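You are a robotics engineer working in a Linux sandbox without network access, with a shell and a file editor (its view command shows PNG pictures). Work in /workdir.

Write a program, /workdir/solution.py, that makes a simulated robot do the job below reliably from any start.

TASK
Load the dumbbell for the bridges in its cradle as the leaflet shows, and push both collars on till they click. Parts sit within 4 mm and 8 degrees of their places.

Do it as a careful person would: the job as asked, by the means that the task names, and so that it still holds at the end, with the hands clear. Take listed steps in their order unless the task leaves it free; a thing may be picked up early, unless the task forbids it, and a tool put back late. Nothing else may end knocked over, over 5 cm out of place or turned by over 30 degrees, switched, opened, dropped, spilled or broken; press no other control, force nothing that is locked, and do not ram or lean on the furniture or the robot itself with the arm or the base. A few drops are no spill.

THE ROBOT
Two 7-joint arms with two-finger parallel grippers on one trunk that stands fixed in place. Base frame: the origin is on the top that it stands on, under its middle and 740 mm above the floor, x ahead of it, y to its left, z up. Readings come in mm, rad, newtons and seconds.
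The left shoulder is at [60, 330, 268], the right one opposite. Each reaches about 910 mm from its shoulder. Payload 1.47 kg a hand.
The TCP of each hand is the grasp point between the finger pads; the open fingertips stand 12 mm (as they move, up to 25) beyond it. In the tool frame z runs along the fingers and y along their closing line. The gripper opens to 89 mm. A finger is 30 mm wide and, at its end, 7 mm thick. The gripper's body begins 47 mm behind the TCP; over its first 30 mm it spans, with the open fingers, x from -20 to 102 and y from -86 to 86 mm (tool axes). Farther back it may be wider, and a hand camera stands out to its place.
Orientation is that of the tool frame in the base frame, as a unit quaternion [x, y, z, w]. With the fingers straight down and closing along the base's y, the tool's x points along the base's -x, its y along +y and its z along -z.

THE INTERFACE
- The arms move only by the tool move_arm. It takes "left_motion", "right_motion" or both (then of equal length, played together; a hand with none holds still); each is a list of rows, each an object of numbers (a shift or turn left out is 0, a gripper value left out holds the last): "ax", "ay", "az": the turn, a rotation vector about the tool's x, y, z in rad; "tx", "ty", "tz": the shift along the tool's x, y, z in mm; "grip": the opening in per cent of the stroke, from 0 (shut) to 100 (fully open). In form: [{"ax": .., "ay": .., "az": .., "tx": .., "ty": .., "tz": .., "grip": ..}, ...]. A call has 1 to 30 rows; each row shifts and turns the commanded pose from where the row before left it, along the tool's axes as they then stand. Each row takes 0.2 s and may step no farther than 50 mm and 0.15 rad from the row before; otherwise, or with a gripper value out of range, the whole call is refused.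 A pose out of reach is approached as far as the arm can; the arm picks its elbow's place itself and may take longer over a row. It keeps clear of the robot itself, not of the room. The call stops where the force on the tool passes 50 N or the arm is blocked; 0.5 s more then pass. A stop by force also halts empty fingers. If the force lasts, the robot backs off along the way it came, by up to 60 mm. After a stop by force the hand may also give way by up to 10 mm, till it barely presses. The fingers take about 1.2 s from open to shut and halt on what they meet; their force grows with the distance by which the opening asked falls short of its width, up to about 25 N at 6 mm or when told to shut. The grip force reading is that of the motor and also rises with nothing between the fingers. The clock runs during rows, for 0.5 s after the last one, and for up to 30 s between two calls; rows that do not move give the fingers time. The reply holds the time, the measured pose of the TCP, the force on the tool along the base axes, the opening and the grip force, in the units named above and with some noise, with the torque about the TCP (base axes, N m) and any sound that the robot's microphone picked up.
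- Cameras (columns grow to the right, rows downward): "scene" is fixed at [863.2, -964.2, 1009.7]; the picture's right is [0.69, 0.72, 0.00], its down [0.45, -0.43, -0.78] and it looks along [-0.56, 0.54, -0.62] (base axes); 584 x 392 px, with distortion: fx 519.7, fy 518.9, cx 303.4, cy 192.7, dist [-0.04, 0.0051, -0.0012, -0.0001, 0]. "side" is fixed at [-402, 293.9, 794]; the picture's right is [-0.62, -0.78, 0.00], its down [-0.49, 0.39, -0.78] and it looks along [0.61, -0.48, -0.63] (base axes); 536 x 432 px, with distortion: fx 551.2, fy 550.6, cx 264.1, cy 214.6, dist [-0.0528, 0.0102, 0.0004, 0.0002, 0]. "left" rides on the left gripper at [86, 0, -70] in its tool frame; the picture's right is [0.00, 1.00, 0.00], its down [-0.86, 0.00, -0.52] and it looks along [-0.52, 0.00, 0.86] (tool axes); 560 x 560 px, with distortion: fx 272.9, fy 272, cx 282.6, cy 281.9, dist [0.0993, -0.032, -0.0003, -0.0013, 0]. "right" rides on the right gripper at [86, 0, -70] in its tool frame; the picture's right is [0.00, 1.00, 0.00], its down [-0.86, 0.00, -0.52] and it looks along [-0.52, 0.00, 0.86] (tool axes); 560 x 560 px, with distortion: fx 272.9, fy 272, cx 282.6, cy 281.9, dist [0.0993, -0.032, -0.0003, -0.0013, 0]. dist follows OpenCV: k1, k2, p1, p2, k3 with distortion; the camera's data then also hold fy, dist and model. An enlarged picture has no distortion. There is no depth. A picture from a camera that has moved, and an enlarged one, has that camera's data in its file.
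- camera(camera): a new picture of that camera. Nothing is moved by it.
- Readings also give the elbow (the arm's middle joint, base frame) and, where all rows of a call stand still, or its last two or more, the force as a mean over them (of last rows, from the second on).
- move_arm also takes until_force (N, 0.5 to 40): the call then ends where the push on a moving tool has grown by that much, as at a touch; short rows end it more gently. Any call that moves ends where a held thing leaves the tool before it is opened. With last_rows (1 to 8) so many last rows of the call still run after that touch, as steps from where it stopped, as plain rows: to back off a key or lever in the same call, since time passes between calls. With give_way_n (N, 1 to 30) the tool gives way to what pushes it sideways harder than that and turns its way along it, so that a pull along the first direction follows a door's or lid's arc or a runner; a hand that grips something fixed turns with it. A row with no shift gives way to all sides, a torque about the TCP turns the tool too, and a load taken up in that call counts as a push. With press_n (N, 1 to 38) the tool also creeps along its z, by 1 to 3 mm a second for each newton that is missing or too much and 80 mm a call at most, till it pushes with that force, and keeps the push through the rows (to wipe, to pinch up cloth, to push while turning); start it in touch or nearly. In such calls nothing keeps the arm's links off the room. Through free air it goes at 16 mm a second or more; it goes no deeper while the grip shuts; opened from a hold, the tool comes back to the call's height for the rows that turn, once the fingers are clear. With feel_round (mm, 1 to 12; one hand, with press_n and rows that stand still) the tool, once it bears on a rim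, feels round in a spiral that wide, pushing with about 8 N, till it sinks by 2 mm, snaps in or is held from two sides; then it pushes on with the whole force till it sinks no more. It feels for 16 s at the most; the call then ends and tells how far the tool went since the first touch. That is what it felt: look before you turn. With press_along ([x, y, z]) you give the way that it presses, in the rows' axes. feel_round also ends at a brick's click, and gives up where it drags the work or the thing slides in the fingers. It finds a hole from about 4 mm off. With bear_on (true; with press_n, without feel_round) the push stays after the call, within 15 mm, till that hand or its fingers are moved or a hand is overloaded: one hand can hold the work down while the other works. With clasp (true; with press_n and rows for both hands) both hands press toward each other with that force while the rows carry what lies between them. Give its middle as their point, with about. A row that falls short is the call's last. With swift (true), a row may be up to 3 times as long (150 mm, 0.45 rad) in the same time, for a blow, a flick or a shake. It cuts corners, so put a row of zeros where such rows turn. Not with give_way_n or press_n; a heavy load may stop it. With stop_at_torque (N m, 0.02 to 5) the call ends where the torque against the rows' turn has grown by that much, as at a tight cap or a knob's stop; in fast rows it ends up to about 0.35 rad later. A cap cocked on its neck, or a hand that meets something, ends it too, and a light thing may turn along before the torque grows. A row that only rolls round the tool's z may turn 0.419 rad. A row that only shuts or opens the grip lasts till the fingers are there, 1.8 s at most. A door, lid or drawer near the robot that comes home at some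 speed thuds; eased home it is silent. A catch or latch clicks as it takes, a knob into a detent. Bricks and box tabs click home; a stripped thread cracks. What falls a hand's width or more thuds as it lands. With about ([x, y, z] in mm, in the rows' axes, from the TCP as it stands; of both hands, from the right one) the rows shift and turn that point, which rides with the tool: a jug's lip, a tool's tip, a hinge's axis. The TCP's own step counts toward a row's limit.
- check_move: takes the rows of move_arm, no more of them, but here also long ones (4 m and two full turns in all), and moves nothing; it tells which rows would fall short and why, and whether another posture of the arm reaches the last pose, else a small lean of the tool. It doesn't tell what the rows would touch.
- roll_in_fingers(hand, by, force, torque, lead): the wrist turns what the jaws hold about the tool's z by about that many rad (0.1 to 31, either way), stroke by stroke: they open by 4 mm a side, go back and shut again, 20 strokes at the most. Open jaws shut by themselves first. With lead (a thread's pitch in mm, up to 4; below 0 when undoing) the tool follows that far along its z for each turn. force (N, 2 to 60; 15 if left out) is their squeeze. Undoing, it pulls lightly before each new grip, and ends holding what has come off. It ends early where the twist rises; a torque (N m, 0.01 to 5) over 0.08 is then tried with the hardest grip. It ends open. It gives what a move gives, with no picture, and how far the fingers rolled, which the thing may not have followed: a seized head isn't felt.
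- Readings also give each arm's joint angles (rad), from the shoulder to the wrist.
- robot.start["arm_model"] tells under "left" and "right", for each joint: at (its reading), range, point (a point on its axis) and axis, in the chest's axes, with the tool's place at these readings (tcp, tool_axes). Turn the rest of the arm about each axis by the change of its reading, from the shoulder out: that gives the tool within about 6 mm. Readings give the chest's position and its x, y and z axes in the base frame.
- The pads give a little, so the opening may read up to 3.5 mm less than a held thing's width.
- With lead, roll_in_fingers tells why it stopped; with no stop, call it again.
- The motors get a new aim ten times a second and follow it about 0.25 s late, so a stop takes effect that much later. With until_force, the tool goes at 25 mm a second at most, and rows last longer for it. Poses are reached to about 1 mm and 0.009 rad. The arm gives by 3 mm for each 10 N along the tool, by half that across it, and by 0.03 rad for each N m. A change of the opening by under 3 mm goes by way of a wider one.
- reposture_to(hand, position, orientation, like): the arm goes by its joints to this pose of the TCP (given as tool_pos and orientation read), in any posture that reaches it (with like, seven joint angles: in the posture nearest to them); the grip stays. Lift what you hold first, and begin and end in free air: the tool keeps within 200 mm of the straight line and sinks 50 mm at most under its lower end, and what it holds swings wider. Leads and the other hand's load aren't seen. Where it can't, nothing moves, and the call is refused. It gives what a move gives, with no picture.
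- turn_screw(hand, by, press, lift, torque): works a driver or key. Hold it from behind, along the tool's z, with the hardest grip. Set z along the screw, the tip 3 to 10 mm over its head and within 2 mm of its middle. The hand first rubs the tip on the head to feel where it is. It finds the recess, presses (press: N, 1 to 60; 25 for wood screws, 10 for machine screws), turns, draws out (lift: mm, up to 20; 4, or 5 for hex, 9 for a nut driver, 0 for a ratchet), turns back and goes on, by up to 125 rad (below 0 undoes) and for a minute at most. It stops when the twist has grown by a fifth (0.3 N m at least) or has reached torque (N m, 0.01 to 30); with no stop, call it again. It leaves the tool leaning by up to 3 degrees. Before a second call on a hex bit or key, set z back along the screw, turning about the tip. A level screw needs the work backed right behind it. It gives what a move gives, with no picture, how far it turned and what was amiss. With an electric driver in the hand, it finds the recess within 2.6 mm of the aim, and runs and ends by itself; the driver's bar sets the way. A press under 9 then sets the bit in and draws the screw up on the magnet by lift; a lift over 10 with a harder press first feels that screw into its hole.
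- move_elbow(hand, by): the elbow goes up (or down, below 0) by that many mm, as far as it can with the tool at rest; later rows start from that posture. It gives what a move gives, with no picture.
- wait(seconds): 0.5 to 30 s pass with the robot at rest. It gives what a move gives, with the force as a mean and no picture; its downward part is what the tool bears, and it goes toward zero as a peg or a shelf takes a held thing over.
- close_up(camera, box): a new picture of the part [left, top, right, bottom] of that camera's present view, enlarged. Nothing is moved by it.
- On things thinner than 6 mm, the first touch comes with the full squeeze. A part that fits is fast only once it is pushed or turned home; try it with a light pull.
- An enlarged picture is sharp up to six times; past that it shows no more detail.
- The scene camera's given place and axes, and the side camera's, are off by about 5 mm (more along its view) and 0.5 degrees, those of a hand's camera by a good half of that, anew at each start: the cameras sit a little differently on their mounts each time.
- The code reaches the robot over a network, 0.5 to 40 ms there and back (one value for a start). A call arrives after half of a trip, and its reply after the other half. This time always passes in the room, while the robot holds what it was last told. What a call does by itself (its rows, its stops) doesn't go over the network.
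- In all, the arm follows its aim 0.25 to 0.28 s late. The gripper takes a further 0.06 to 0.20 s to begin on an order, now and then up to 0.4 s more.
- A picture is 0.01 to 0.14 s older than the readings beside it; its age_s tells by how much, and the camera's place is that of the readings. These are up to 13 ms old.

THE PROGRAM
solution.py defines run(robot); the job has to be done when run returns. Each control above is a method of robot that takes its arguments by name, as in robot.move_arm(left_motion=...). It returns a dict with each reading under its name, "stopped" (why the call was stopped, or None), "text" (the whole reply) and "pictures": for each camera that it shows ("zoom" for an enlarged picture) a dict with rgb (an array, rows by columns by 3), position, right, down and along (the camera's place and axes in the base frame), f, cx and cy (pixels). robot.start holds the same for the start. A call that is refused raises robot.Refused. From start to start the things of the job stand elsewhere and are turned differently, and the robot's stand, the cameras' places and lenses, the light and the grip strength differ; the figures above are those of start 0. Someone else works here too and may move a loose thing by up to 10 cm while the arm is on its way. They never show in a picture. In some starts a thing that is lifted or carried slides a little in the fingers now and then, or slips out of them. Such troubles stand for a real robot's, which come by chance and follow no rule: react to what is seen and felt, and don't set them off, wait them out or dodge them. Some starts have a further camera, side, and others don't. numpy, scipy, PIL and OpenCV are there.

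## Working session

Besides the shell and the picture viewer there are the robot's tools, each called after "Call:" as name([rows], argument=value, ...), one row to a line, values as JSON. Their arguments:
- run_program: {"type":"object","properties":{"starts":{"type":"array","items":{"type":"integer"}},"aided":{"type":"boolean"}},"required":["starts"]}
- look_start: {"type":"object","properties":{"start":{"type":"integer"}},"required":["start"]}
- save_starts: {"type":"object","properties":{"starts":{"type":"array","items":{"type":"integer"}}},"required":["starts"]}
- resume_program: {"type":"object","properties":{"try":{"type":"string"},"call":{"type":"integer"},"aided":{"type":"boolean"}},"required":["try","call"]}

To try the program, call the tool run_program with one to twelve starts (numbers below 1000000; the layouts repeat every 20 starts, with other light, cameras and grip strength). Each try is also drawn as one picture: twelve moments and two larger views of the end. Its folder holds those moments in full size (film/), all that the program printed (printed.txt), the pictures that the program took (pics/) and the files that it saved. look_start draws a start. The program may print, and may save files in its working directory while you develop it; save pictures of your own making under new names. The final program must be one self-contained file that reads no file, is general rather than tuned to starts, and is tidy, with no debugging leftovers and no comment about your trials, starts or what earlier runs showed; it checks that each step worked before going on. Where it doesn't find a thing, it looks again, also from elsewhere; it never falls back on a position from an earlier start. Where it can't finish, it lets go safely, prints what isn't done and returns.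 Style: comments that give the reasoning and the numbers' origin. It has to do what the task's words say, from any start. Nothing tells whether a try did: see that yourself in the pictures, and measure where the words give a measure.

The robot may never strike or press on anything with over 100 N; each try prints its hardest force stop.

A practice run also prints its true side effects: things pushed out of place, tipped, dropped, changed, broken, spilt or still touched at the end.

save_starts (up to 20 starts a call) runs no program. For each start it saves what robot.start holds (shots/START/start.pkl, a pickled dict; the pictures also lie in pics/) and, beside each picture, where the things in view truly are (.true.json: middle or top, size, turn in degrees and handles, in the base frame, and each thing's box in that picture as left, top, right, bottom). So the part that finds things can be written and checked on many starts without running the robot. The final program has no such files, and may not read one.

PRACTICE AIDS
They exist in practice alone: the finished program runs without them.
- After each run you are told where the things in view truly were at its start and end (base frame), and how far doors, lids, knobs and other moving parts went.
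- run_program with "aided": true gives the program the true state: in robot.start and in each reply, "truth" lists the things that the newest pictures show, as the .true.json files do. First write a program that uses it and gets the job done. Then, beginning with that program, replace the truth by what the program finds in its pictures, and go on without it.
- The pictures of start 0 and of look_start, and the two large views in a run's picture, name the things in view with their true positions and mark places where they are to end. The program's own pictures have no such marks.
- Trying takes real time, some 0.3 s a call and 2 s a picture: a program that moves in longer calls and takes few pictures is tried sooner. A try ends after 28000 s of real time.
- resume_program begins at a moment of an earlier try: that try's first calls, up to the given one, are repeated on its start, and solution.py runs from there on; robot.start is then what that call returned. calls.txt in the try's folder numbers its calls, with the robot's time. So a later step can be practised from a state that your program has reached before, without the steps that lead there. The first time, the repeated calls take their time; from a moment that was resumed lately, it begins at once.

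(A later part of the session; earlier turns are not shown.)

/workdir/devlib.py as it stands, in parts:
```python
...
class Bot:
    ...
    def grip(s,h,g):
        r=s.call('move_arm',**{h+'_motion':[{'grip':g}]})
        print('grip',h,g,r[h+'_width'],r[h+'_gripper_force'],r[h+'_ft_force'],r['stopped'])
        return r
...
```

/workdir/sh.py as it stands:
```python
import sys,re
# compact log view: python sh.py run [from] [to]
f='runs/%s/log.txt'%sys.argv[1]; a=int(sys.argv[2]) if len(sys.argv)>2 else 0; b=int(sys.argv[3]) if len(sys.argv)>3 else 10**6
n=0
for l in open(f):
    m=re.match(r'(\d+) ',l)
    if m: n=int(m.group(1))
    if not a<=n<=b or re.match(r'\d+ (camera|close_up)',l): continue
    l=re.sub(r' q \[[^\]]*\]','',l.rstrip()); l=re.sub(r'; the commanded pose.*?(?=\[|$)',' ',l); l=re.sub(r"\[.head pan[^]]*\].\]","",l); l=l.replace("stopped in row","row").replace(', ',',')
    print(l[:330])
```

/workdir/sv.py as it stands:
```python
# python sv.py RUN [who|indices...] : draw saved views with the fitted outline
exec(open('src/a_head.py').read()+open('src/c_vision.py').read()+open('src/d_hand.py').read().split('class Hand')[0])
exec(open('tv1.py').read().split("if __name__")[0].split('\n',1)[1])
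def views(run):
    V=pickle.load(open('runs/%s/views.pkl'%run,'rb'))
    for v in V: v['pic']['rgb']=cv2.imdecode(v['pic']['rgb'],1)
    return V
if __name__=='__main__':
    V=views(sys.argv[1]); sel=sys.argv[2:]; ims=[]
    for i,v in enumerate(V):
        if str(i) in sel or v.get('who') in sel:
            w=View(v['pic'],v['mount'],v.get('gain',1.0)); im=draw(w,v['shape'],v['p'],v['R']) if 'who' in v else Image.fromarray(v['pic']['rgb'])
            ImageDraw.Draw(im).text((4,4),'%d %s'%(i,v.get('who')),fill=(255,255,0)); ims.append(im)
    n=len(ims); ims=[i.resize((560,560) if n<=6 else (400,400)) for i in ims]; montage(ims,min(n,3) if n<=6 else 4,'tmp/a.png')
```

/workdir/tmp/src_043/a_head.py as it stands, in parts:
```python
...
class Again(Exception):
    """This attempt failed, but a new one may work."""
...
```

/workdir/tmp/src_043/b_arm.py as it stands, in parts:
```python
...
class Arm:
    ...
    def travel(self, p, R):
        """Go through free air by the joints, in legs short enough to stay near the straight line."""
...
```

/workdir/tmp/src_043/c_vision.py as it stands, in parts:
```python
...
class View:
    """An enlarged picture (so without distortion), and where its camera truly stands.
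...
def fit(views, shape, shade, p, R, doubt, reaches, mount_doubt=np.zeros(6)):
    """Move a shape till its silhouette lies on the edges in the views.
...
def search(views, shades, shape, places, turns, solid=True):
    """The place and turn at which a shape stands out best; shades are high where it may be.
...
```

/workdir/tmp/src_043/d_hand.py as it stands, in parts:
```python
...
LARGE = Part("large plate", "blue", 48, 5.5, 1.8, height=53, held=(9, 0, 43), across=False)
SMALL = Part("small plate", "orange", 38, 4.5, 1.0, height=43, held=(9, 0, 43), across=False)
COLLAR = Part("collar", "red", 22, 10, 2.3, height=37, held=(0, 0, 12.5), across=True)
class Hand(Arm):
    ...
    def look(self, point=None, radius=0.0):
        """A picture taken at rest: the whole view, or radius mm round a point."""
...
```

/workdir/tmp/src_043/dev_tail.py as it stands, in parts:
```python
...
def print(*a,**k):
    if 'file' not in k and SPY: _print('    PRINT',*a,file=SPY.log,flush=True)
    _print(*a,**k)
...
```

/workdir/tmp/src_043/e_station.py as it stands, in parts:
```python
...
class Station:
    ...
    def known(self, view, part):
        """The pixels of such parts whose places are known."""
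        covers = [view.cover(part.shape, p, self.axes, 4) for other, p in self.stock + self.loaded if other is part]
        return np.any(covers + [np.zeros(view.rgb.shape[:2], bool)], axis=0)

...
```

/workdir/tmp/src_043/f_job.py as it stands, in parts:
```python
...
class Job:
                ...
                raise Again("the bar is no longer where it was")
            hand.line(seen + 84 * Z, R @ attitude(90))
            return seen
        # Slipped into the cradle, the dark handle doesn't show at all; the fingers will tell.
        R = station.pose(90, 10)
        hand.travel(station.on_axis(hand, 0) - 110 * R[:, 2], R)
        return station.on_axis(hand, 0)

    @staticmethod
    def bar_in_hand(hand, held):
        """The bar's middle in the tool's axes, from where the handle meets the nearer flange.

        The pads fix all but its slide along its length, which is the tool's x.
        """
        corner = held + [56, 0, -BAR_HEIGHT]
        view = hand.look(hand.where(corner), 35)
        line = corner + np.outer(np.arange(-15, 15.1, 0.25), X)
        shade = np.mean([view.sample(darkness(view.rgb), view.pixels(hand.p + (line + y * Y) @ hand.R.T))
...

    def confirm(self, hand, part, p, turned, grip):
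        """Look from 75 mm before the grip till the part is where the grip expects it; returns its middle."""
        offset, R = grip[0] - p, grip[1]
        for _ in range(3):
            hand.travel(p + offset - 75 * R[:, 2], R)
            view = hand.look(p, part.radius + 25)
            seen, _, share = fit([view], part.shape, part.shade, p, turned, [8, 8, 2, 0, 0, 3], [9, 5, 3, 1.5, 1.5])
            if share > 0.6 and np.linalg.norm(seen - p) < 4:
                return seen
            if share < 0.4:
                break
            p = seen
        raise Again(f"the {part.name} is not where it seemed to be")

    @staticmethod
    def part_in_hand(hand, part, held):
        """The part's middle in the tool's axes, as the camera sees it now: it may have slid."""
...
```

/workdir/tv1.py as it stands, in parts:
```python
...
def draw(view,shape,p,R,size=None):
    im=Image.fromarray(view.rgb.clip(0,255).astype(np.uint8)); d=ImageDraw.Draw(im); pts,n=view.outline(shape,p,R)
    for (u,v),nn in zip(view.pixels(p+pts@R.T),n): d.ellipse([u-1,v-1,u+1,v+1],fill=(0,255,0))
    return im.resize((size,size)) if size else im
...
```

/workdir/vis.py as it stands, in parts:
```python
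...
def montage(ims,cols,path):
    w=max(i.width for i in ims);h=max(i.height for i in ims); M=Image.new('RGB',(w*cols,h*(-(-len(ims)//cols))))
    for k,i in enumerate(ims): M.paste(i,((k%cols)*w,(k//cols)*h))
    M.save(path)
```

```bash
cd /workdir && python sh.py 044_start421 260 278 | cut -c1-260; echo; python sh.py 044_start421 390 402 | cut -c1-260; echo; for s in 420 421 422 424 425 426 427 428 429 430 431 437; do echo $s; awk '/^[0-9]+ /{n=$1} /FIT part_in_hand/{print n,$0}' runs/044_start$s/log.txt | python -c "
import sys,re
seen=set()
for l in sys.stdin:
    n=l.split()[0]
    if n in seen: continue
    seen.add(n)
    m=re.search(r'\[([^\]]*)\] moved \[([^\]]*)\].*share (\S+) \[\(.(\w+)',l)
    p=[float(v) for v in m.group(1).split()]; d=[float(v) for v in m.group(2).split()]
    if sum(v*v for v in d)>6: print('  ',n,m.group(4),p,d,m.group(3))
"; done
```

```text
260 396s move r [300.0,-299.4,259.9] F [0.0,-0.2,0.7] M [-0.06,0.03,0.01] w 43.9 W347
261 397s repo r [260.7,-329.6,159.8] F [-0.2,-0.2,-0.2] M [0.0,-0.03,0.0] w 30.5 W347
262 398s wait r [260.9,-329.4,160.0] F [-0.5,0.4,0.5] M [0.0,0.03,-0.03] w 30.5 W347
    FIT confirm v34 [ 249.85 -327.7    48.4 ] moved [4.42 1.53 5.4 ] axis [-0.01  1.    0.  ] share 0.87 [('small',[243.0,-328.0,43.0],0.0,90)]
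264 399s repo r [266.1,-328.0,165.4] F [0.0,-0.4,-0.2] M [0.02,-0.01,0.05] w 30.5 W347
265 401s wait r [265.7,-327.9,166.1] F [0.1,-0.5,-0.8] M [0.02,-0.01,-0.03] w 30.5 W347
    FIT confirm v35 [ 251.64 -327.33   50.61] moved [1.79 0.37 2.21] axis [-0.01  1.    0.  ] share 0.92 [('small',[243.0,-328.0,43.0],0.0,90)]
267 402s move r [260.0,-326.9,132.9] F [0.3,-0.4,-0.6] M [0.01,0.02,-0.02] w 30.5 W347
268 402s move r [259.9,-326.9,134.2] F [-0.4,-0.3,0.8] M [0.02,-0.03,-0.01] w 30.5 W347
269 405s move r [251.8,-327.7,95.4] F [-0.3,0.4,0.0] M [-0.02,0.01,-0.02] w 30.5 W347
270 406s move r [251.7,-327.7,95.3] F [0.1,0.7,-0.4] M [0.01,-0.02,0.01] w 8.8 W347
      changed [('small',243,-328,71,-9,90)]
271 409s move r [252.0,-327.6,123.6] F [0.2,0.2,-2.6] M [-0.01,-0.04,0.01] w 8.8 W347
272 410s wait r [252.1,-327.6,123.5] F [-0.2,-0.2,-2.5] M [-0.04,-0.05,0.03] w 8.8 W347
    FIT part_in_hand v36 [ 243.89 -327.15   71.81] moved [-8.15  0.44 -7.  ] axis [ 0. -1. -0.] share 0.78 [('small',[243.0,-328.0,71.0],-9.0,90)]
    FIT part_in_hand v36 [ 243.83 -327.15   71.78] moved [ 2.72  0.46 15.17] axis [ 0. -1. -0.] share 0.77 [('small',[243.0,-328.0,71.0],-9.0,90)]
    PRINT the right small plate at 91 mm: it slid down to the fingertips
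274 411s move r [252.1,-327.6,123.5] F [-0.4,-1.0,-2.2] M [0.01,-0.03,-0.02] w 8.8 W347
      changed [('small',243,-328,43,-8,90)]
275 413s move r [251.6,-327.9,95.6] F [1.2,-0.1,-1.6] M [0.01,-0.04,-0.01] w 8.8 W347
276 414s move r [251.5,-327.9,95.6] F [-0.6,0.7,0.4] M [-0.04,0.02,-0.03] w 18.7 W347
277 416s move r [270.5,-327.0,183.3] F [-0.2,-0.1,0.4] M [0.02,0.01,-0.02] w 18.7 W347
278 417s repo r [300.0,-299.1,259.9] F [-0.3,0.8,0.4] M [-0.01,0.01,0.03] w 18.7 W347

390 571s repo r [265.1,-328.0,166.1] F [-0.1,0.0,0.0] M [0.0,0.01,-0.03] w 30.2 W347
391 572s wait r [265.3,-328.2,166.3] F [-0.5,0.1,-1.3] M [0.02,-0.02,-0.01] w 30.2 W347
    FIT confirm v63 [ 249.13 -327.34   48.63] moved [-0.71 -0.15 -0.1 ] axis [-0.01  1.    0.01] share 0.91 [('small',[243.0,-328.0,43.0],0.0,90)]
393 573s move r [258.7,-326.8,131.1] F [-0.6,-1.4,-0.4] M [0.02,-0.04,0.03] w 30.2 W347
394 574s move r [257.4,-328.9,131.8] F [-0.1,-0.2,0.4] M [0.01,0.05,-0.02] w 30.2 W347
395 574s move r [257.6,-327.8,132.2] F [-0.2,-0.5,-0.3] M [0.05,0.03,0.03] w 30.2 W347
396 577s move r [249.1,-328.8,93.2] F [0.1,0.4,-0.1] M [0.02,0.02,0.05] w 30.2 W347
397 578s move r [249.1,-328.8,93.2] F [0.8,-0.3,-0.4] M [-0.01,0.01,-0.02] w 8.6 W347
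      changed [('small',243,-328,71,5,90)]
398 581s move r [248.6,-328.0,121.4] F [0.7,-0.3,-2.8] M [-0.02,-0.01,0.03] w 8.6 W347
399 582s wait r [248.7,-328.0,121.3] F [-0.2,0.0,-1.7] M [-0.03,-0.02,-0.02] w 8.6 W347
    FIT part_in_hand v64 [ 243.3  -327.02   70.96] moved [-5.45  0.56 -5.76] axis [ 0.01 -1.   -0.01] share 0.83 [('small',[243.0,-328.0,71.0],5.0,90)]
    FIT part_in_hand v64 [ 242.82 -327.03   70.67] moved [ 4.95  0.48 16.17] axis [ 0.01 -1.   -0.01] share 0.81 [('small',[243.0,-328.0,71.0],5.0,90)]
      changed [('small',243,-328,77,5,90)]
401 583s move r [249.0,-327.8,126.9] F [0.1,0.2,-2.0] M [0.0,0.01,-0.02] w 8.6 W347
      changed [('small',234,-196,76,3,90)]
402 589s move r [239.6,-196.0,126.3] F [0.6,0.2,-2.3] M [0.01,-0.04,0.0] w 8.6 W347

420
   165 large [124.39, -242.94, 58.72] [-1.82, 0.43, -1.67] 0.90
421
   273 small [243.89, -327.15, 71.81] [-8.15, 0.44, -7.0] 0.78
   303 small [243.37, -327.36, 68.36] [-8.52, 0.33, -9.21] 0.79
   337 small [242.93, -327.83, 66.96] [-11.27, 0.18, -11.14] 0.79
   369 small [242.98, -326.32, 71.23] [-7.12, 0.16, -7.63] 0.81
   400 small [243.3, -327.02, 70.96] [-5.45, 0.56, -5.76] 0.83
422
   384 lock [242.73, 286.82, 70.77] [0.26, 12.2, 9.71] 0.34
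424
   291 small [242.61, -277.34, 70.97] [-6.87, -0.22, -5.87] 0.82
425
   123 large [242.99, -237.07, 86.21] [-5.49, -0.38, -3.54] 0.82
   325 small [244.59, -328.26, 74.69] [-3.31, 0.07, -2.6] 0.76
426
   97 large [248.43, 135.15, 85.89] [-0.01, -0.5, -2.52] 0.94
   288 small [241.92, -327.78, 74.06] [-5.86, 0.36, -4.85] 0.84
   296 small [124.58, -193.52, 64.33] [1.79, -0.03, 3.37] 0.80
427
   299 small [243.02, -328.64, 73.91] [-3.72, -0.46, -3.33] 0.80
   307 small [125.21, -194.77, 64.44] [1.86, -0.87, 3.24] 0.81
   337 small [124.04, -190.62, 60.42] [-1.62, -0.31, -4.42] 0.77
   351 small [128.13, -191.62, 63.91] [1.59, -0.42, 5.3] 0.78
   366 small [124.98, -191.46, 56.87] [-0.77, -0.22, -3.26] 0.76
428
   79 large [248.41, 186.59, 90.91] [0.89, 0.19, 2.29] 0.90
   189 large [248.72, 232.52, 90.76] [1.31, 0.13, 2.81] 0.88
   192 large [240.64, 146.12, 88.03] [-1.46, 0.24, -2.53] 0.91
   236 small [125.43, 143.35, 63.06] [1.16, 0.22, 2.84] 0.86
429
   120 large [249.01, -235.46, 91.01] [0.71, 0.74, 2.47] 0.94
   156 large [247.99, -279.79, 90.16] [0.89, 0.69, 2.24] 0.87
   233 small [246.28, 226.88, 76.35] [-2.32, -0.46, -1.46] 0.75
   241 small [127.51, 92.24, 61.55] [1.75, -0.45, 1.82] 0.83
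   274 small [243.17, -325.85, 74.7] [-2.53, 0.38, -2.3] 0.77
   282 small [126.95, -190.64, 66.79] [1.66, 0.58, 4.53] 0.82
   297 small [124.58, -190.11, 59.87] [-0.18, 0.46, -2.52] 0.85
430
   116 large [249.7, -238.02, 91.6] [0.87, -0.72, 2.43] 0.88
   119 large [239.21, -196.87, 88.63] [-1.69, -0.86, -2.77] 0.89
   292 small [126.56, -195.39, 66.63] [1.94, -0.61, 3.3] 0.81
431
   82 large [249.3, 183.84, 91.13] [0.88, -0.87, 2.94] 0.82
   189 large [247.51, 230.47, 91.07] [0.71, -0.66, 3.5] 0.83
   192 large [237.87, 144.47, 88.66] [-0.84, -0.67, -3.71] 0.92
   233 small [127.44, 142.43, 65.57] [1.26, -0.47, 4.36] 0.86
437
   260 small [244.12, -376.41, 78.21] [-2.82, 0.69, -2.06] 0.82
```

```bash
cd /workdir && diff <(sed -n '/def confirm/,/raise Again/p' tmp/src_035/f_job.py) <(sed -n '/def confirm/,/raise Again/p' src/f_job.py); python sv.py 044_start421 34 35 36 42 63 64; cat > tmp/cf.py <<'E'
# offline: errors of the confirm fit under different doubts
import sys,glob,os
sys.argv=['x']
exec(open('sv.py').read().split("if __name__")[0])
import collections
res=collections.defaultdict(list)
for d in sorted(glob.glob('runs/044_*')+glob.glob('runs/039_*')):
    V=views(os.path.basename(d))
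    for i,v in enumerate(V):
        if v.get('who')!='confirm' or not v['truth']: continue
        part=[q for q in (LARGE,SMALL,COLLAR) if np.allclose(q.shape[0].max(),v['shape'][0].max())][0]
        key={'large plate':'large','small plate':'small','collar':'lock'}[part.name]
        ts=[t for t in v['truth'] if key in t['name']]
        if not ts: continue
        t=min(ts,key=lambda t:np.linalg.norm(np.array(t['centre'])-v['p']))
        c=np.array(t['centre'])
        if np.linalg.norm(c-v['p'])>20: continue
        w=View(v['pic'],v['mount'],v.get('gain',1.0))
        rack=abs(c[2]-part.height)<1.5 and t['tilt'] in(89,90,91) and abs(c[0]-245)<6
        for zd in (0,0.5,1,2):
            p0=v['p0'].copy()
            if V[i-1].get('who')=='confirm' and V[i-1]['hand']==v['hand'] and v['n']-V[i-1]['n']<6: continue
            p,_,s=fit([w],part.shape,part.shade,p0,v['R0'],[8,8,zd,0,0,3],[9,5,3,1.5,1.5])
            res[part.name,rack,zd].append(np.r_[p-c,s,p0-c])
for k in sorted(res):
    a=np.array(res[k]); print(k,len(a),'mean',a[:,:3].mean(0).round(1),'max',np.abs(a[:,:3]).max(0).round(1),'share min %.2f mean %.2f'%(a[:,3].min(),a[:,3].mean()),'p0 max',np.abs(a[:,4:]).max(0).round(1))
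E
python tmp/cf.py
```

```text
7c7
<             seen, _, share = fit([view], part.shape, part.shade, p, turned, [8, 8, 4, 0, 0, 3], [9, 5, 3, 1.5, 1.5])
---
>             seen, _, share = fit([view], part.shape, part.shade, p, turned, [8, 8, 2, 0, 0, 3], [9, 5, 3, 1.5, 1.5])Traceback (most recent call last):
  File "/workdir/tmp/cf.py", line 4, in <module>
    exec(open('sv.py').read().split("if __name__")[0])
    ~~~~^^^^^^^^^^^^^^^^^^^^^^^^^^^^^^^^^^^^^^^^^^^^^^
  File "<string>", line 3
    exec(open('tv1.py').read().split("
                                     ^
SyntaxError: unterminated string literal (detected at line 3)
```

View /workdir/tmp/a.png

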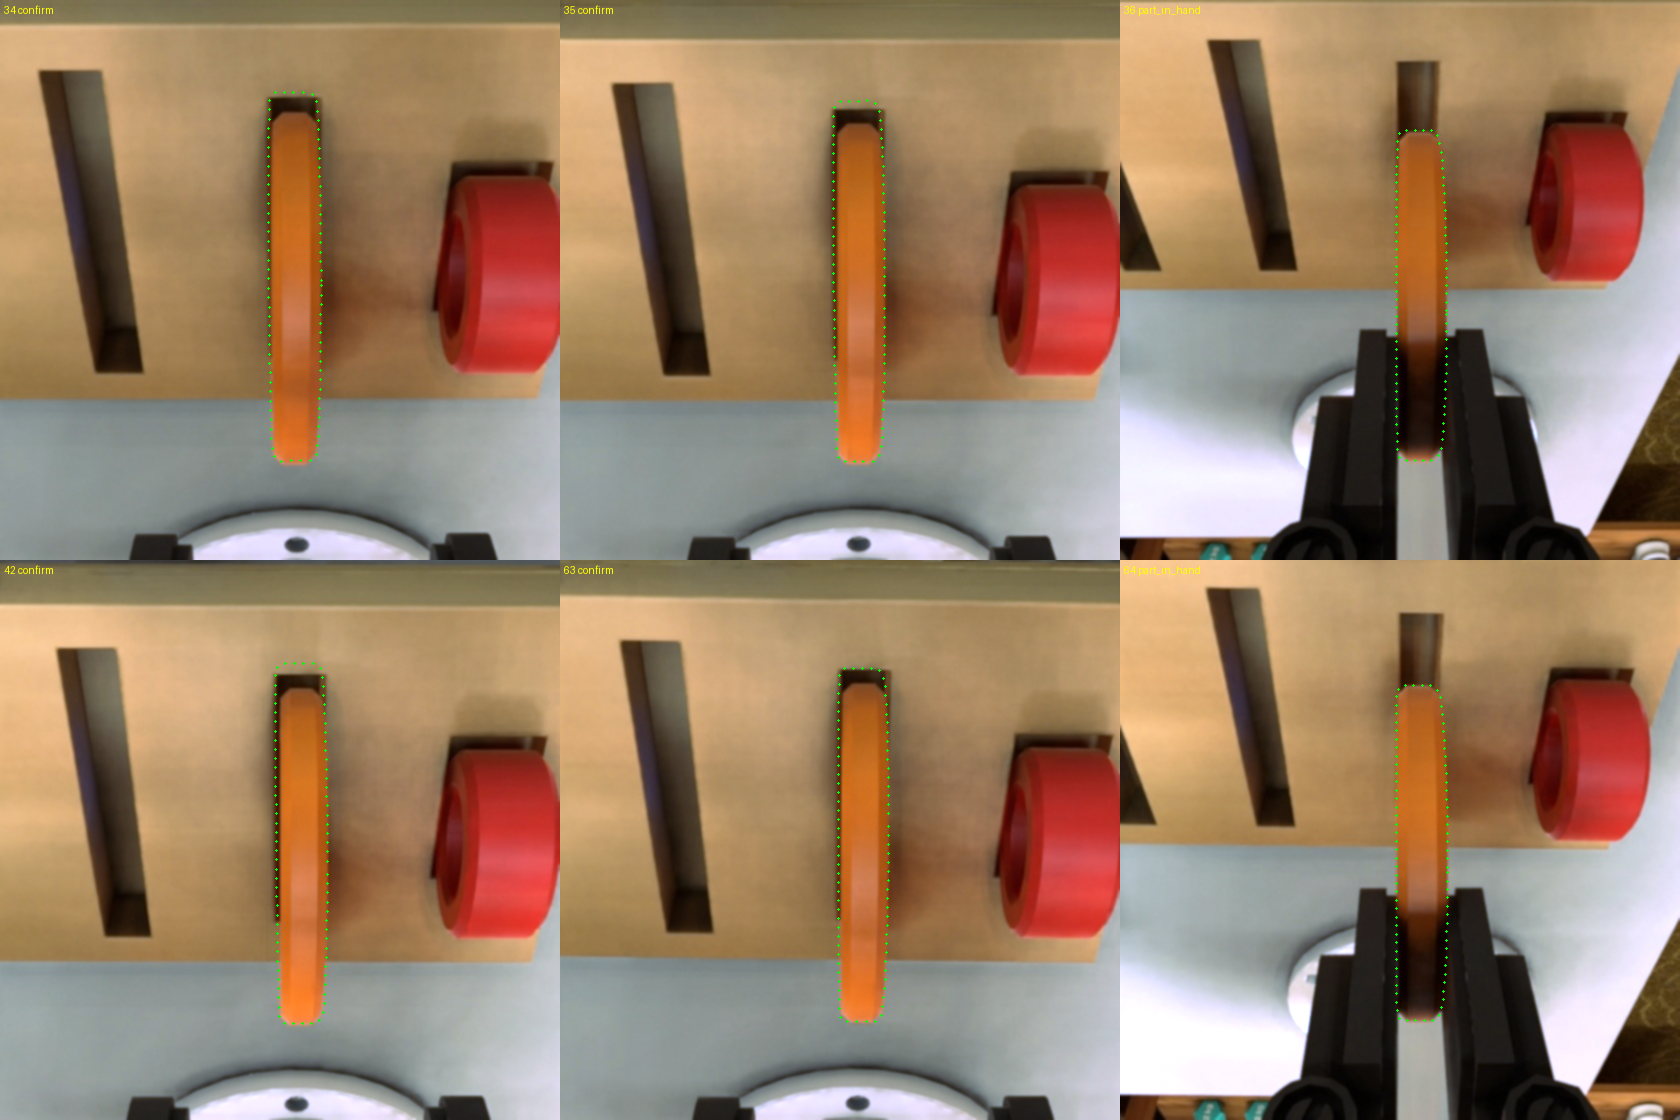

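```bash
cd /workdir && sed -i "s/^exec(open('sv.py').*/exec(open('sv.py').read().rsplit('if __name__',1)[0])/" tmp/cf.py && time python tmp/cf.py
```

```text
('collar', np.False_, 0) 17 mean [-0.2 -0.  -0.6] max [1.  0.8 1.2] share min 0.91 mean 0.98 p0 max [1.  0.8 1.2]
('collar', np.False_, 0.5) 17 mean [-0.1 -0.2  0.3] max [1.  1.5 1. ] share min 0.97 mean 0.99 p0 max [1.  0.8 1.2]
('collar', np.False_, 1) 17 mean [-0.  -0.3  0.4] max [0.9 1.7 1.2] share min 0.97 mean 0.99 p0 max [1.  0.8 1.2]
('collar', np.False_, 2) 17 mean [-0.  -0.3  0.5] max [1.  2.  1.5] share min 0.97 mean 0.99 p0 max [1.  0.8 1.2]
('collar', np.True_, 0) 40 mean [ 0.2 -0.2 -0. ] max [1.1 1.  0.4] share min 0.78 mean 0.82 p0 max [2.3 2.7 0.4]
('collar', np.True_, 0.5) 40 mean [ 0.2 -0.1 -0.3] max [1.1 0.8 0.8] share min 0.76 mean 0.82 p0 max [2.3 2.7 0.4]
('collar', np.True_, 1) 40 mean [ 0.2 -0.1 -0.5] max [1.  0.9 1.1] share min 0.76 mean 0.82 p0 max [2.3 2.7 0.4]
('collar', np.True_, 2) 40 mean [ 0.2 -0.1 -0.6] max [1.  0.9 1.2] share min 0.76 mean 0.82 p0 max [2.3 2.7 0.4]
('large plate', np.False_, 0) 7 mean [-0.1  0.3 -0.4] max [1.  0.7 0.8] share min 0.94 mean 0.98 p0 max [0.6 0.7 0.8]
('large plate', np.False_, 0.5) 7 mean [-0.4  0.3 -1. ] max [1.5 0.7 1.6] share min 0.94 mean 0.98 p0 max [0.6 0.7 0.8]
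('large plate', np.False_, 1) 7 mean [-0.5  0.3 -1.3] max [1.7 0.7 2.2] share min 0.95 mean 0.99 p0 max [0.6 0.7 0.8]
('large plate', np.False_, 2) 7 mean [-0.5  0.3 -1.4] max [1.8 0.7 2.4] share min 0.95 mean 0.99 p0 max [0.6 0.7 0.8]
('large plate', np.True_, 0) 87 mean [ 0.3 -0.  -0. ] max [1.6 0.9 1.3] share min 0.86 mean 0.99 p0 max [2.9 7.9 1.3]
('large plate', np.True_, 0.5) 87 mean [ 0.2 -0.  -0.2] max [1.6 0.9 0.9] share min 0.86 mean 0.99 p0 max [2.9 7.9 1.3]
('large plate', np.True_, 1) 87 mean [ 0.2 -0.  -0.2] max [1.6 0.9 0.9] share min 0.86 mean 0.99 p0 max [2.9 7.9 1.3]
('large plate', np.True_, 2) 87 mean [ 0.2 -0.  -0.2] max [1.6 0.9 1. ] share min 0.86 mean 0.99 p0 max [2.9 7.9 1.3]
('small plate', False, 0) 6 mean [-0.2  0.4 -0.5] max [1.1 1.7 0.8] share min 0.60 mean 0.87 p0 max [2.4 0.7 0.8]
('small plate', False, 0.5) 6 mean [-0.2  0.4 -0.5] max [1.2 1.7 1. ] share min 0.60 mean 0.87 p0 max [2.4 0.7 0.8]
('small plate', False, 1) 6 mean [-0.1  0.4 -0.4] max [1.2 1.7 1.3] share min 0.60 mean 0.87 p0 max [2.4 0.7 0.8]
('small plate', False, 2) 6 mean [-0.   0.4 -0.3] max [0.9 1.7 1.3] share min 0.60 mean 0.87 p0 max [2.4 0.7 0.8]
('small plate', np.True_, 0) 48 mean [ 0.7 -0.  -0.1] max [2.  0.9 1. ] share min 0.53 mean 0.90 p0 max [5.  2.5 1. ]
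('small plate', np.True_, 0.5) 48 mean [ 1.  -0.   0.3] max [2.8 0.9 1.1] share min 0.59 mean 0.91 p0 max [5.  2.5 1. ]
('small plate', np.True_, 1) 48 mean [ 1.6 -0.   0.9] max [5.5 1.  3.8] share min 0.59 mean 0.91 p0 max [5.  2.5 1. ]
('small plate', np.True_, 2) 48 mean [ 2.2 -0.   1.6] max [9.5 1.1 8.5] share min 0.76 mean 0.91 p0 max [5.  2.5 1. ]
real	0m35.889s
user	0m35.635s
sys	0m0.390s
```

```bash
cd /workdir && cat > tmp/cf2.py <<'E'
import sys,glob,os
sys.argv=['x']
exec(open('sv.py').read().rsplit('if __name__',1)[0])
out=[];ims=[]
for d in sorted(glob.glob('runs/044_*')+glob.glob('runs/039_*')+glob.glob('runs/035_*')+glob.glob('runs/033_*')):
    try: V=views(os.path.basename(d))
    except Exception as e: print(d,e); continue
    for i,v in enumerate(V):
        if v.get('who')!='confirm' or not v['truth']: continue
        part=[q for q in (LARGE,SMALL,COLLAR) if np.allclose(q.shape[0].max(),v['shape'][0].max())][0]
        if V[i-1].get('who')=='confirm' and V[i-1]['hand']==v['hand'] and v['n']-V[i-1]['n']<6: continue
        key={'large plate':'large','small plate':'small','collar':'lock'}[part.name]
        ts=[t for t in v['truth'] if key in t['name']]
        if not ts: continue
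        t=min(ts,key=lambda t:np.linalg.norm(np.array(t['centre'])-v['p']))
        c=np.array(t['centre'])
        w=View(v['pic'],v['mount'],v.get('gain',1.0))
        p,R,s=fit([w],part.shape,part.shade,v['p0'],v['R0'],[8,8,0,0,0,3],[9,5,3,1.5,1.5])
        out.append((s,np.linalg.norm(p-c),d[5:],i,part.name,(p-c).round(1),(v['p0']-c).round(1),c))
        if s<0.7 or np.linalg.norm(p-c)>2.5: ims.append(draw(w,part.shape,p,R).resize((400,400)))
for o in out:
    if o[0]<0.7 or o[1]>2.5: print('%.2f %.1f'%o[:2],*o[2:])
print(len(out)); montage(ims[:16],4,'tmp/a.png')
E
python tmp/cf2.py
```

```text
0.60 1.7 039_start400 54 small plate [-0.1  1.7  0. ] [2.4 0.1 0. ] [247. 180.  43.]
0.69 1.1 039_start417 39 small plate [ 0.2  0.8 -0.7] [ 0.4  0.3 -0.7] [240. 127.  43.]
0.66 0.8 044_start421 41 small plate [ 0.6  0.3 -0.5] [-0.  -0.  -0.5] [ 243. -328.   43.]
0.53 0.9 044_start421 48 small plate [ 0.5 -0.3 -0.8] [ 0.  -0.3 -0.8] [ 243. -328.   43.]
354
```

View /workdir/tmp/a.png

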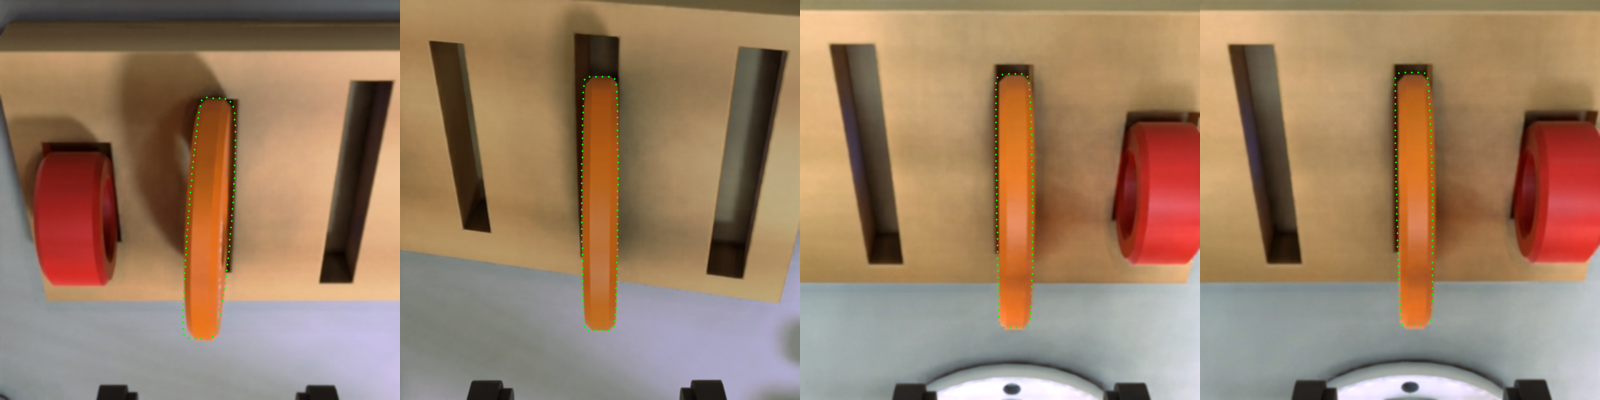

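```bash
cd /workdir && python - <<'E'
import re
s=open('src/f_job.py').read()
old=s[s.index('    def confirm('):s.index('    @staticmethod\n    def part_in_hand')]
new='''    def confirm(self, hand, part, p, turned, grip):
        """Look from 75 mm before the grip till the part is where the grip expects it; returns its middle."""
        offset, R = grip[0] - p, grip[1]
        for _ in range(3):
            hand.travel(p + offset - 75 * R[:, 2], R)
            view = hand.look(p, part.radius + 25)
            # One picture tells little of the distance, so the height stays as it is known.
            seen, _, share = fit([view], part.shape, part.shade, p, turned, [8, 8, 0, 0, 0, 3], [9, 5, 3, 1.5, 1.5])
            if share < 0.45:
                break
            if np.linalg.norm(seen - p) < 4:
                return seen
            p = seen
        raise Again(f"the {part.name} is not where it seemed to be")

'''
open('src/f_job.py','w').write(s.replace(old,new))
E
cat > tmp/ih.py <<'E'
import sys,glob,os
sys.argv=['x']
exec(open('sv.py').read().rsplit('if __name__',1)[0])
import collections
res=collections.defaultdict(list);ims=[]
for d in sorted(glob.glob('runs/044_*')):
    V=views(os.path.basename(d))
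    L=[l for l in open(d+'/log.txt') if 'FIT part_in_hand' in l]
    import re
    by=collections.defaultdict(list)
    for l in L:
        m=re.search(r'v(\d+) \[([^\]]*)\] moved \[([^\]]*)\].*share (\S+) \[\(.(\w+)., \[([^\]]*)\]',l)
        by[int(m.group(1))].append((np.array(m.group(2).split(),float),np.array(m.group(3).split(),float),float(m.group(4)),m.group(5),np.array(m.group(6).split(','),float)))
    for i,f in by.items():
        nominal=f[0][0]-f[0][1]; b=max(f,key=lambda x:x[2]); c=b[4]
        used=nominal if b[2]<0.45 or np.linalg.norm(b[0]-nominal)<2 else b[0]
        stage='sleeve' if c[0]<150 else 'stage' if abs(c[0]-240)<12 and abs(c[1]-V[i]['tp'][1])<30 and V[i-1].get('who')=='part_in_hand' else 'lift'
        res[b[3],stage].append(np.r_[b[0]-c,used-c,nominal-c])
        if np.linalg.norm(used-c)>2.5:
            print(d[5:],i,b[3],stage,'used',(used-c).round(1),'nominal',(nominal-c).round(1),[(x[2],(x[0]-c).round(1).tolist()) for x in f])
            w=View(V[i]['pic'],V[i]['mount'],V[i]['gain']); ims.append(draw(w,V[i]['shape'],b[0],V[i]['R']).resize((400,400)))
for k in sorted(res):
    a=np.array(res[k]); print(k,len(a),'fit mean',a[:,:3].mean(0).round(1),'sd',a[:,:3].std(0).round(1),'used',a[:,3:6].mean(0).round(1),a[:,3:6].std(0).round(1))
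montage(ims[:16],4,'tmp/a.png')
E
python tmp/ih.py
```

```text
044_start420 20 large stage used [1.3 0.2 2.6] nominal [ 0.5 -0.5  0.6] [(0.85, [1.3, 0.2, 2.6]), (0.82, [1.1, 0.2, 2.4])]
044_start425 58 lock sleeve used [-2.3 -4.3 -5.9] nominal [ 0.1 -0.4 -0.6] [(0.58, [0.2, 0.1, -0.0]), (0.59, [-2.3, -4.3, -5.9])]
044_start426 40 small sleeve used [ 1.6 -0.5  3.3] nominal [-0.2 -0.5 -0. ] [(0.8, [1.6, -0.5, 3.3]), (0.77, [0.2, -0.6, 1.1])]
044_start426 41 small sleeve used [2.  0.4 2.8] nominal [2.  0.4 2.8] [(0.83, [3.2, 0.2, 3.6]), (0.8, [3.0, 0.2, 3.4])]
044_start427 42 small sleeve used [ 2.2 -0.8  2.4] nominal [ 0.3  0.1 -0.8] [(0.81, [2.2, -0.8, 2.4]), (0.76, [0.0, -0.8, -1.4])]
044_start427 43 small sleeve used [ 2.8 -0.6  5.2] nominal [ 2.1 -0.3  3.1] [(0.83, [2.8, -0.6, 5.2]), (0.76, [0.6, -0.6, 1.9])]
044_start427 45 small sleeve used [3.1 0.4 5.9] nominal [1.5 0.8 0.6] [(0.78, [3.1, 0.4, 5.9]), (0.74, [0.7, 0.3, -0.1])]
044_start427 46 small sleeve used [2.  0.6 2.7] nominal [2.8 0.8 6.1] [(0.76, [2.0, 0.5, 2.9]), (0.77, [2.0, 0.6, 2.7])]
044_start428 33 small sleeve used [1.4 0.3 2.1] nominal [ 0.3  0.1 -0.8] [(0.86, [1.4, 0.3, 2.1]), (0.84, [1.2, 0.3, 1.8])]
044_start428 34 small sleeve used [ 1.  -0.2  2.5] nominal [ 1.  -0.2  2.5] [(0.83, [1.2, 0.0, 2.8]), (0.78, [0.8, 0.0, 2.7])]
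044_start429 23 large lift used [1.  1.2 2.2] nominal [ 0.1  0.5 -0.1] [(0.87, [1.0, 1.2, 2.2]), (0.84, [0.9, 1.2, 2.1])]
044_start429 37 small sleeve used [2.  1.4 4.8] nominal [0.3 0.8 0.3] [(0.82, [2.0, 1.4, 4.8]), (0.77, [1.3, 1.4, 2.2])]
044_start429 38 small sleeve used [1.6 0.9 1.9] nominal [1.8 0.4 4.4] [(0.85, [1.6, 0.9, 1.9]), (0.85, [1.6, 0.9, 1.9])]
044_start430 19 large lift used [ 1.7 -1.   2.6] nominal [ 0.8 -0.3  0.2] [(0.88, [1.7, -1.0, 2.6]), (0.84, [0.9, -1.0, 2.3])]
044_start430 44 small sleeve used [ 2.6 -1.4  3.6] nominal [ 0.6 -0.8  0.3] [(0.81, [2.6, -1.4, 3.6]), (0.72, [0.4, -1.4, 0.2])]
044_start430 45 small sleeve used [ 2.8 -0.1  2.8] nominal [ 2.8 -0.1  2.8] [(0.82, [2.5, -0.7, 2.7]), (0.79, [0.6, -0.7, -0.5])]
044_start431 27 large lift used [ 0.5 -0.5  3.1] nominal [-0.2  0.1 -0.4] [(0.83, [0.5, -0.5, 3.1]), (0.81, [0.5, -0.5, -0.0])]
044_start431 33 small sleeve used [ 1.4 -0.6  4.6] nominal [ 0.2 -0.1  0.2] [(0.86, [1.4, -0.6, 4.6]), (0.81, [-1.3, -0.6, 3.8])]
044_start431 34 small sleeve used [2.1 0.3 5.2] nominal [2.1 0.3 5.2] [(0.86, [1.8, -0.3, 5.1]), (0.82, [-0.0, -0.3, 4.4])]
044_start431 35 small sleeve used [1.8 0.2 4.7] nominal [1.8 0.2 4.7] [(0.85, [1.5, -0.2, 4.6]), (0.78, [1.0, -0.3, 4.4])]
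044_start431 39 small sleeve used [1.2 0.2 2.4] nominal [1.1 0.  0.3] [(0.78, [1.2, 0.2, 2.4]), (0.77, [0.9, 0.2, 2.2])]
044_start431 40 small sleeve used [ 1.8 -0.4  2.7] nominal [ 1.8 -0.4  2.7] [(0.78, [2.5, -0.0, 4.2]), (0.76, [1.6, -0.0, 2.1])]
044_start431 41 small sleeve used [1.1 0.1 2.5] nominal [1.1 0.1 2.5] [(0.81, [1.5, 0.4, 2.6]), (0.77, [0.5, 0.4, 1.1])]
044_start431 42 small sleeve used [1.3 0.1 2.8] nominal [1.3 0.1 2.8] [(0.82, [1.3, 0.6, 2.6]), (0.78, [0.8, 0.6, 2.4])]
044_start431 43 small sleeve used [1.4 0.6 3. ] nominal [1.4 0.6 3. ] [(0.8, [1.3, 1.1, 2.5]), (0.77, [0.8, 1.1, 1.9])]
('large', 'lift') 50 fit mean [ 0.7 -0.   0.5] sd [0.5 0.6 0.8] used [0.6 0.1 0.2] [0.5 0.4 0.9]
('large', 'sleeve') 48 fit mean [0.4 0.  0.1] sd [0.5 0.6 0.4] used [ 0.4  0.  -0.1] [0.5 0.4 0.5]
('large', 'stage') 49 fit mean [ 0.3 -0.1  0.2] sd [0.4 0.6 0.6] used [ 0.5 -0.  -0. ] [0.5 0.4 0.7]
('lock', 'lift') 27 fit mean [0.2 0.  0.4] sd [0.4 0.7 0.4] used [ 0.   0.  -0.2] [0.4 0.6 0.7]
('lock', 'sleeve') 25 fit mean [-0.1 -0.1 -0.1] sd [0.6 1.  1.2] used [-0.2 -0.2 -0.4] [0.6 1.  1.3]
('lock', 'stage') 25 fit mean [ 0.   0.1 -0.1] sd [0.4 0.4 0.3] used [-0.1  0.  -0.2] [0.4 0.5 0.7]
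('small', 'lift') 30 fit mean [-0.   0.1 -0.2] sd [0.5 0.7 0.5] used [0.4 0.2 0. ] [0.6 0.6 0.7]
('small', 'sleeve') 38 fit mean [ 1.1 -0.   1.9] sd [1.1 0.6 1.9] used [ 1.2 -0.   1.8] [1.  0.5 2. ]
('small', 'stage') 26 fit mean [ 0.  -0.1 -0.3] sd [0.5 0.5 0.4] used [ 0.3 -0.1 -0. ] [0.6 0.4 0.5]
```

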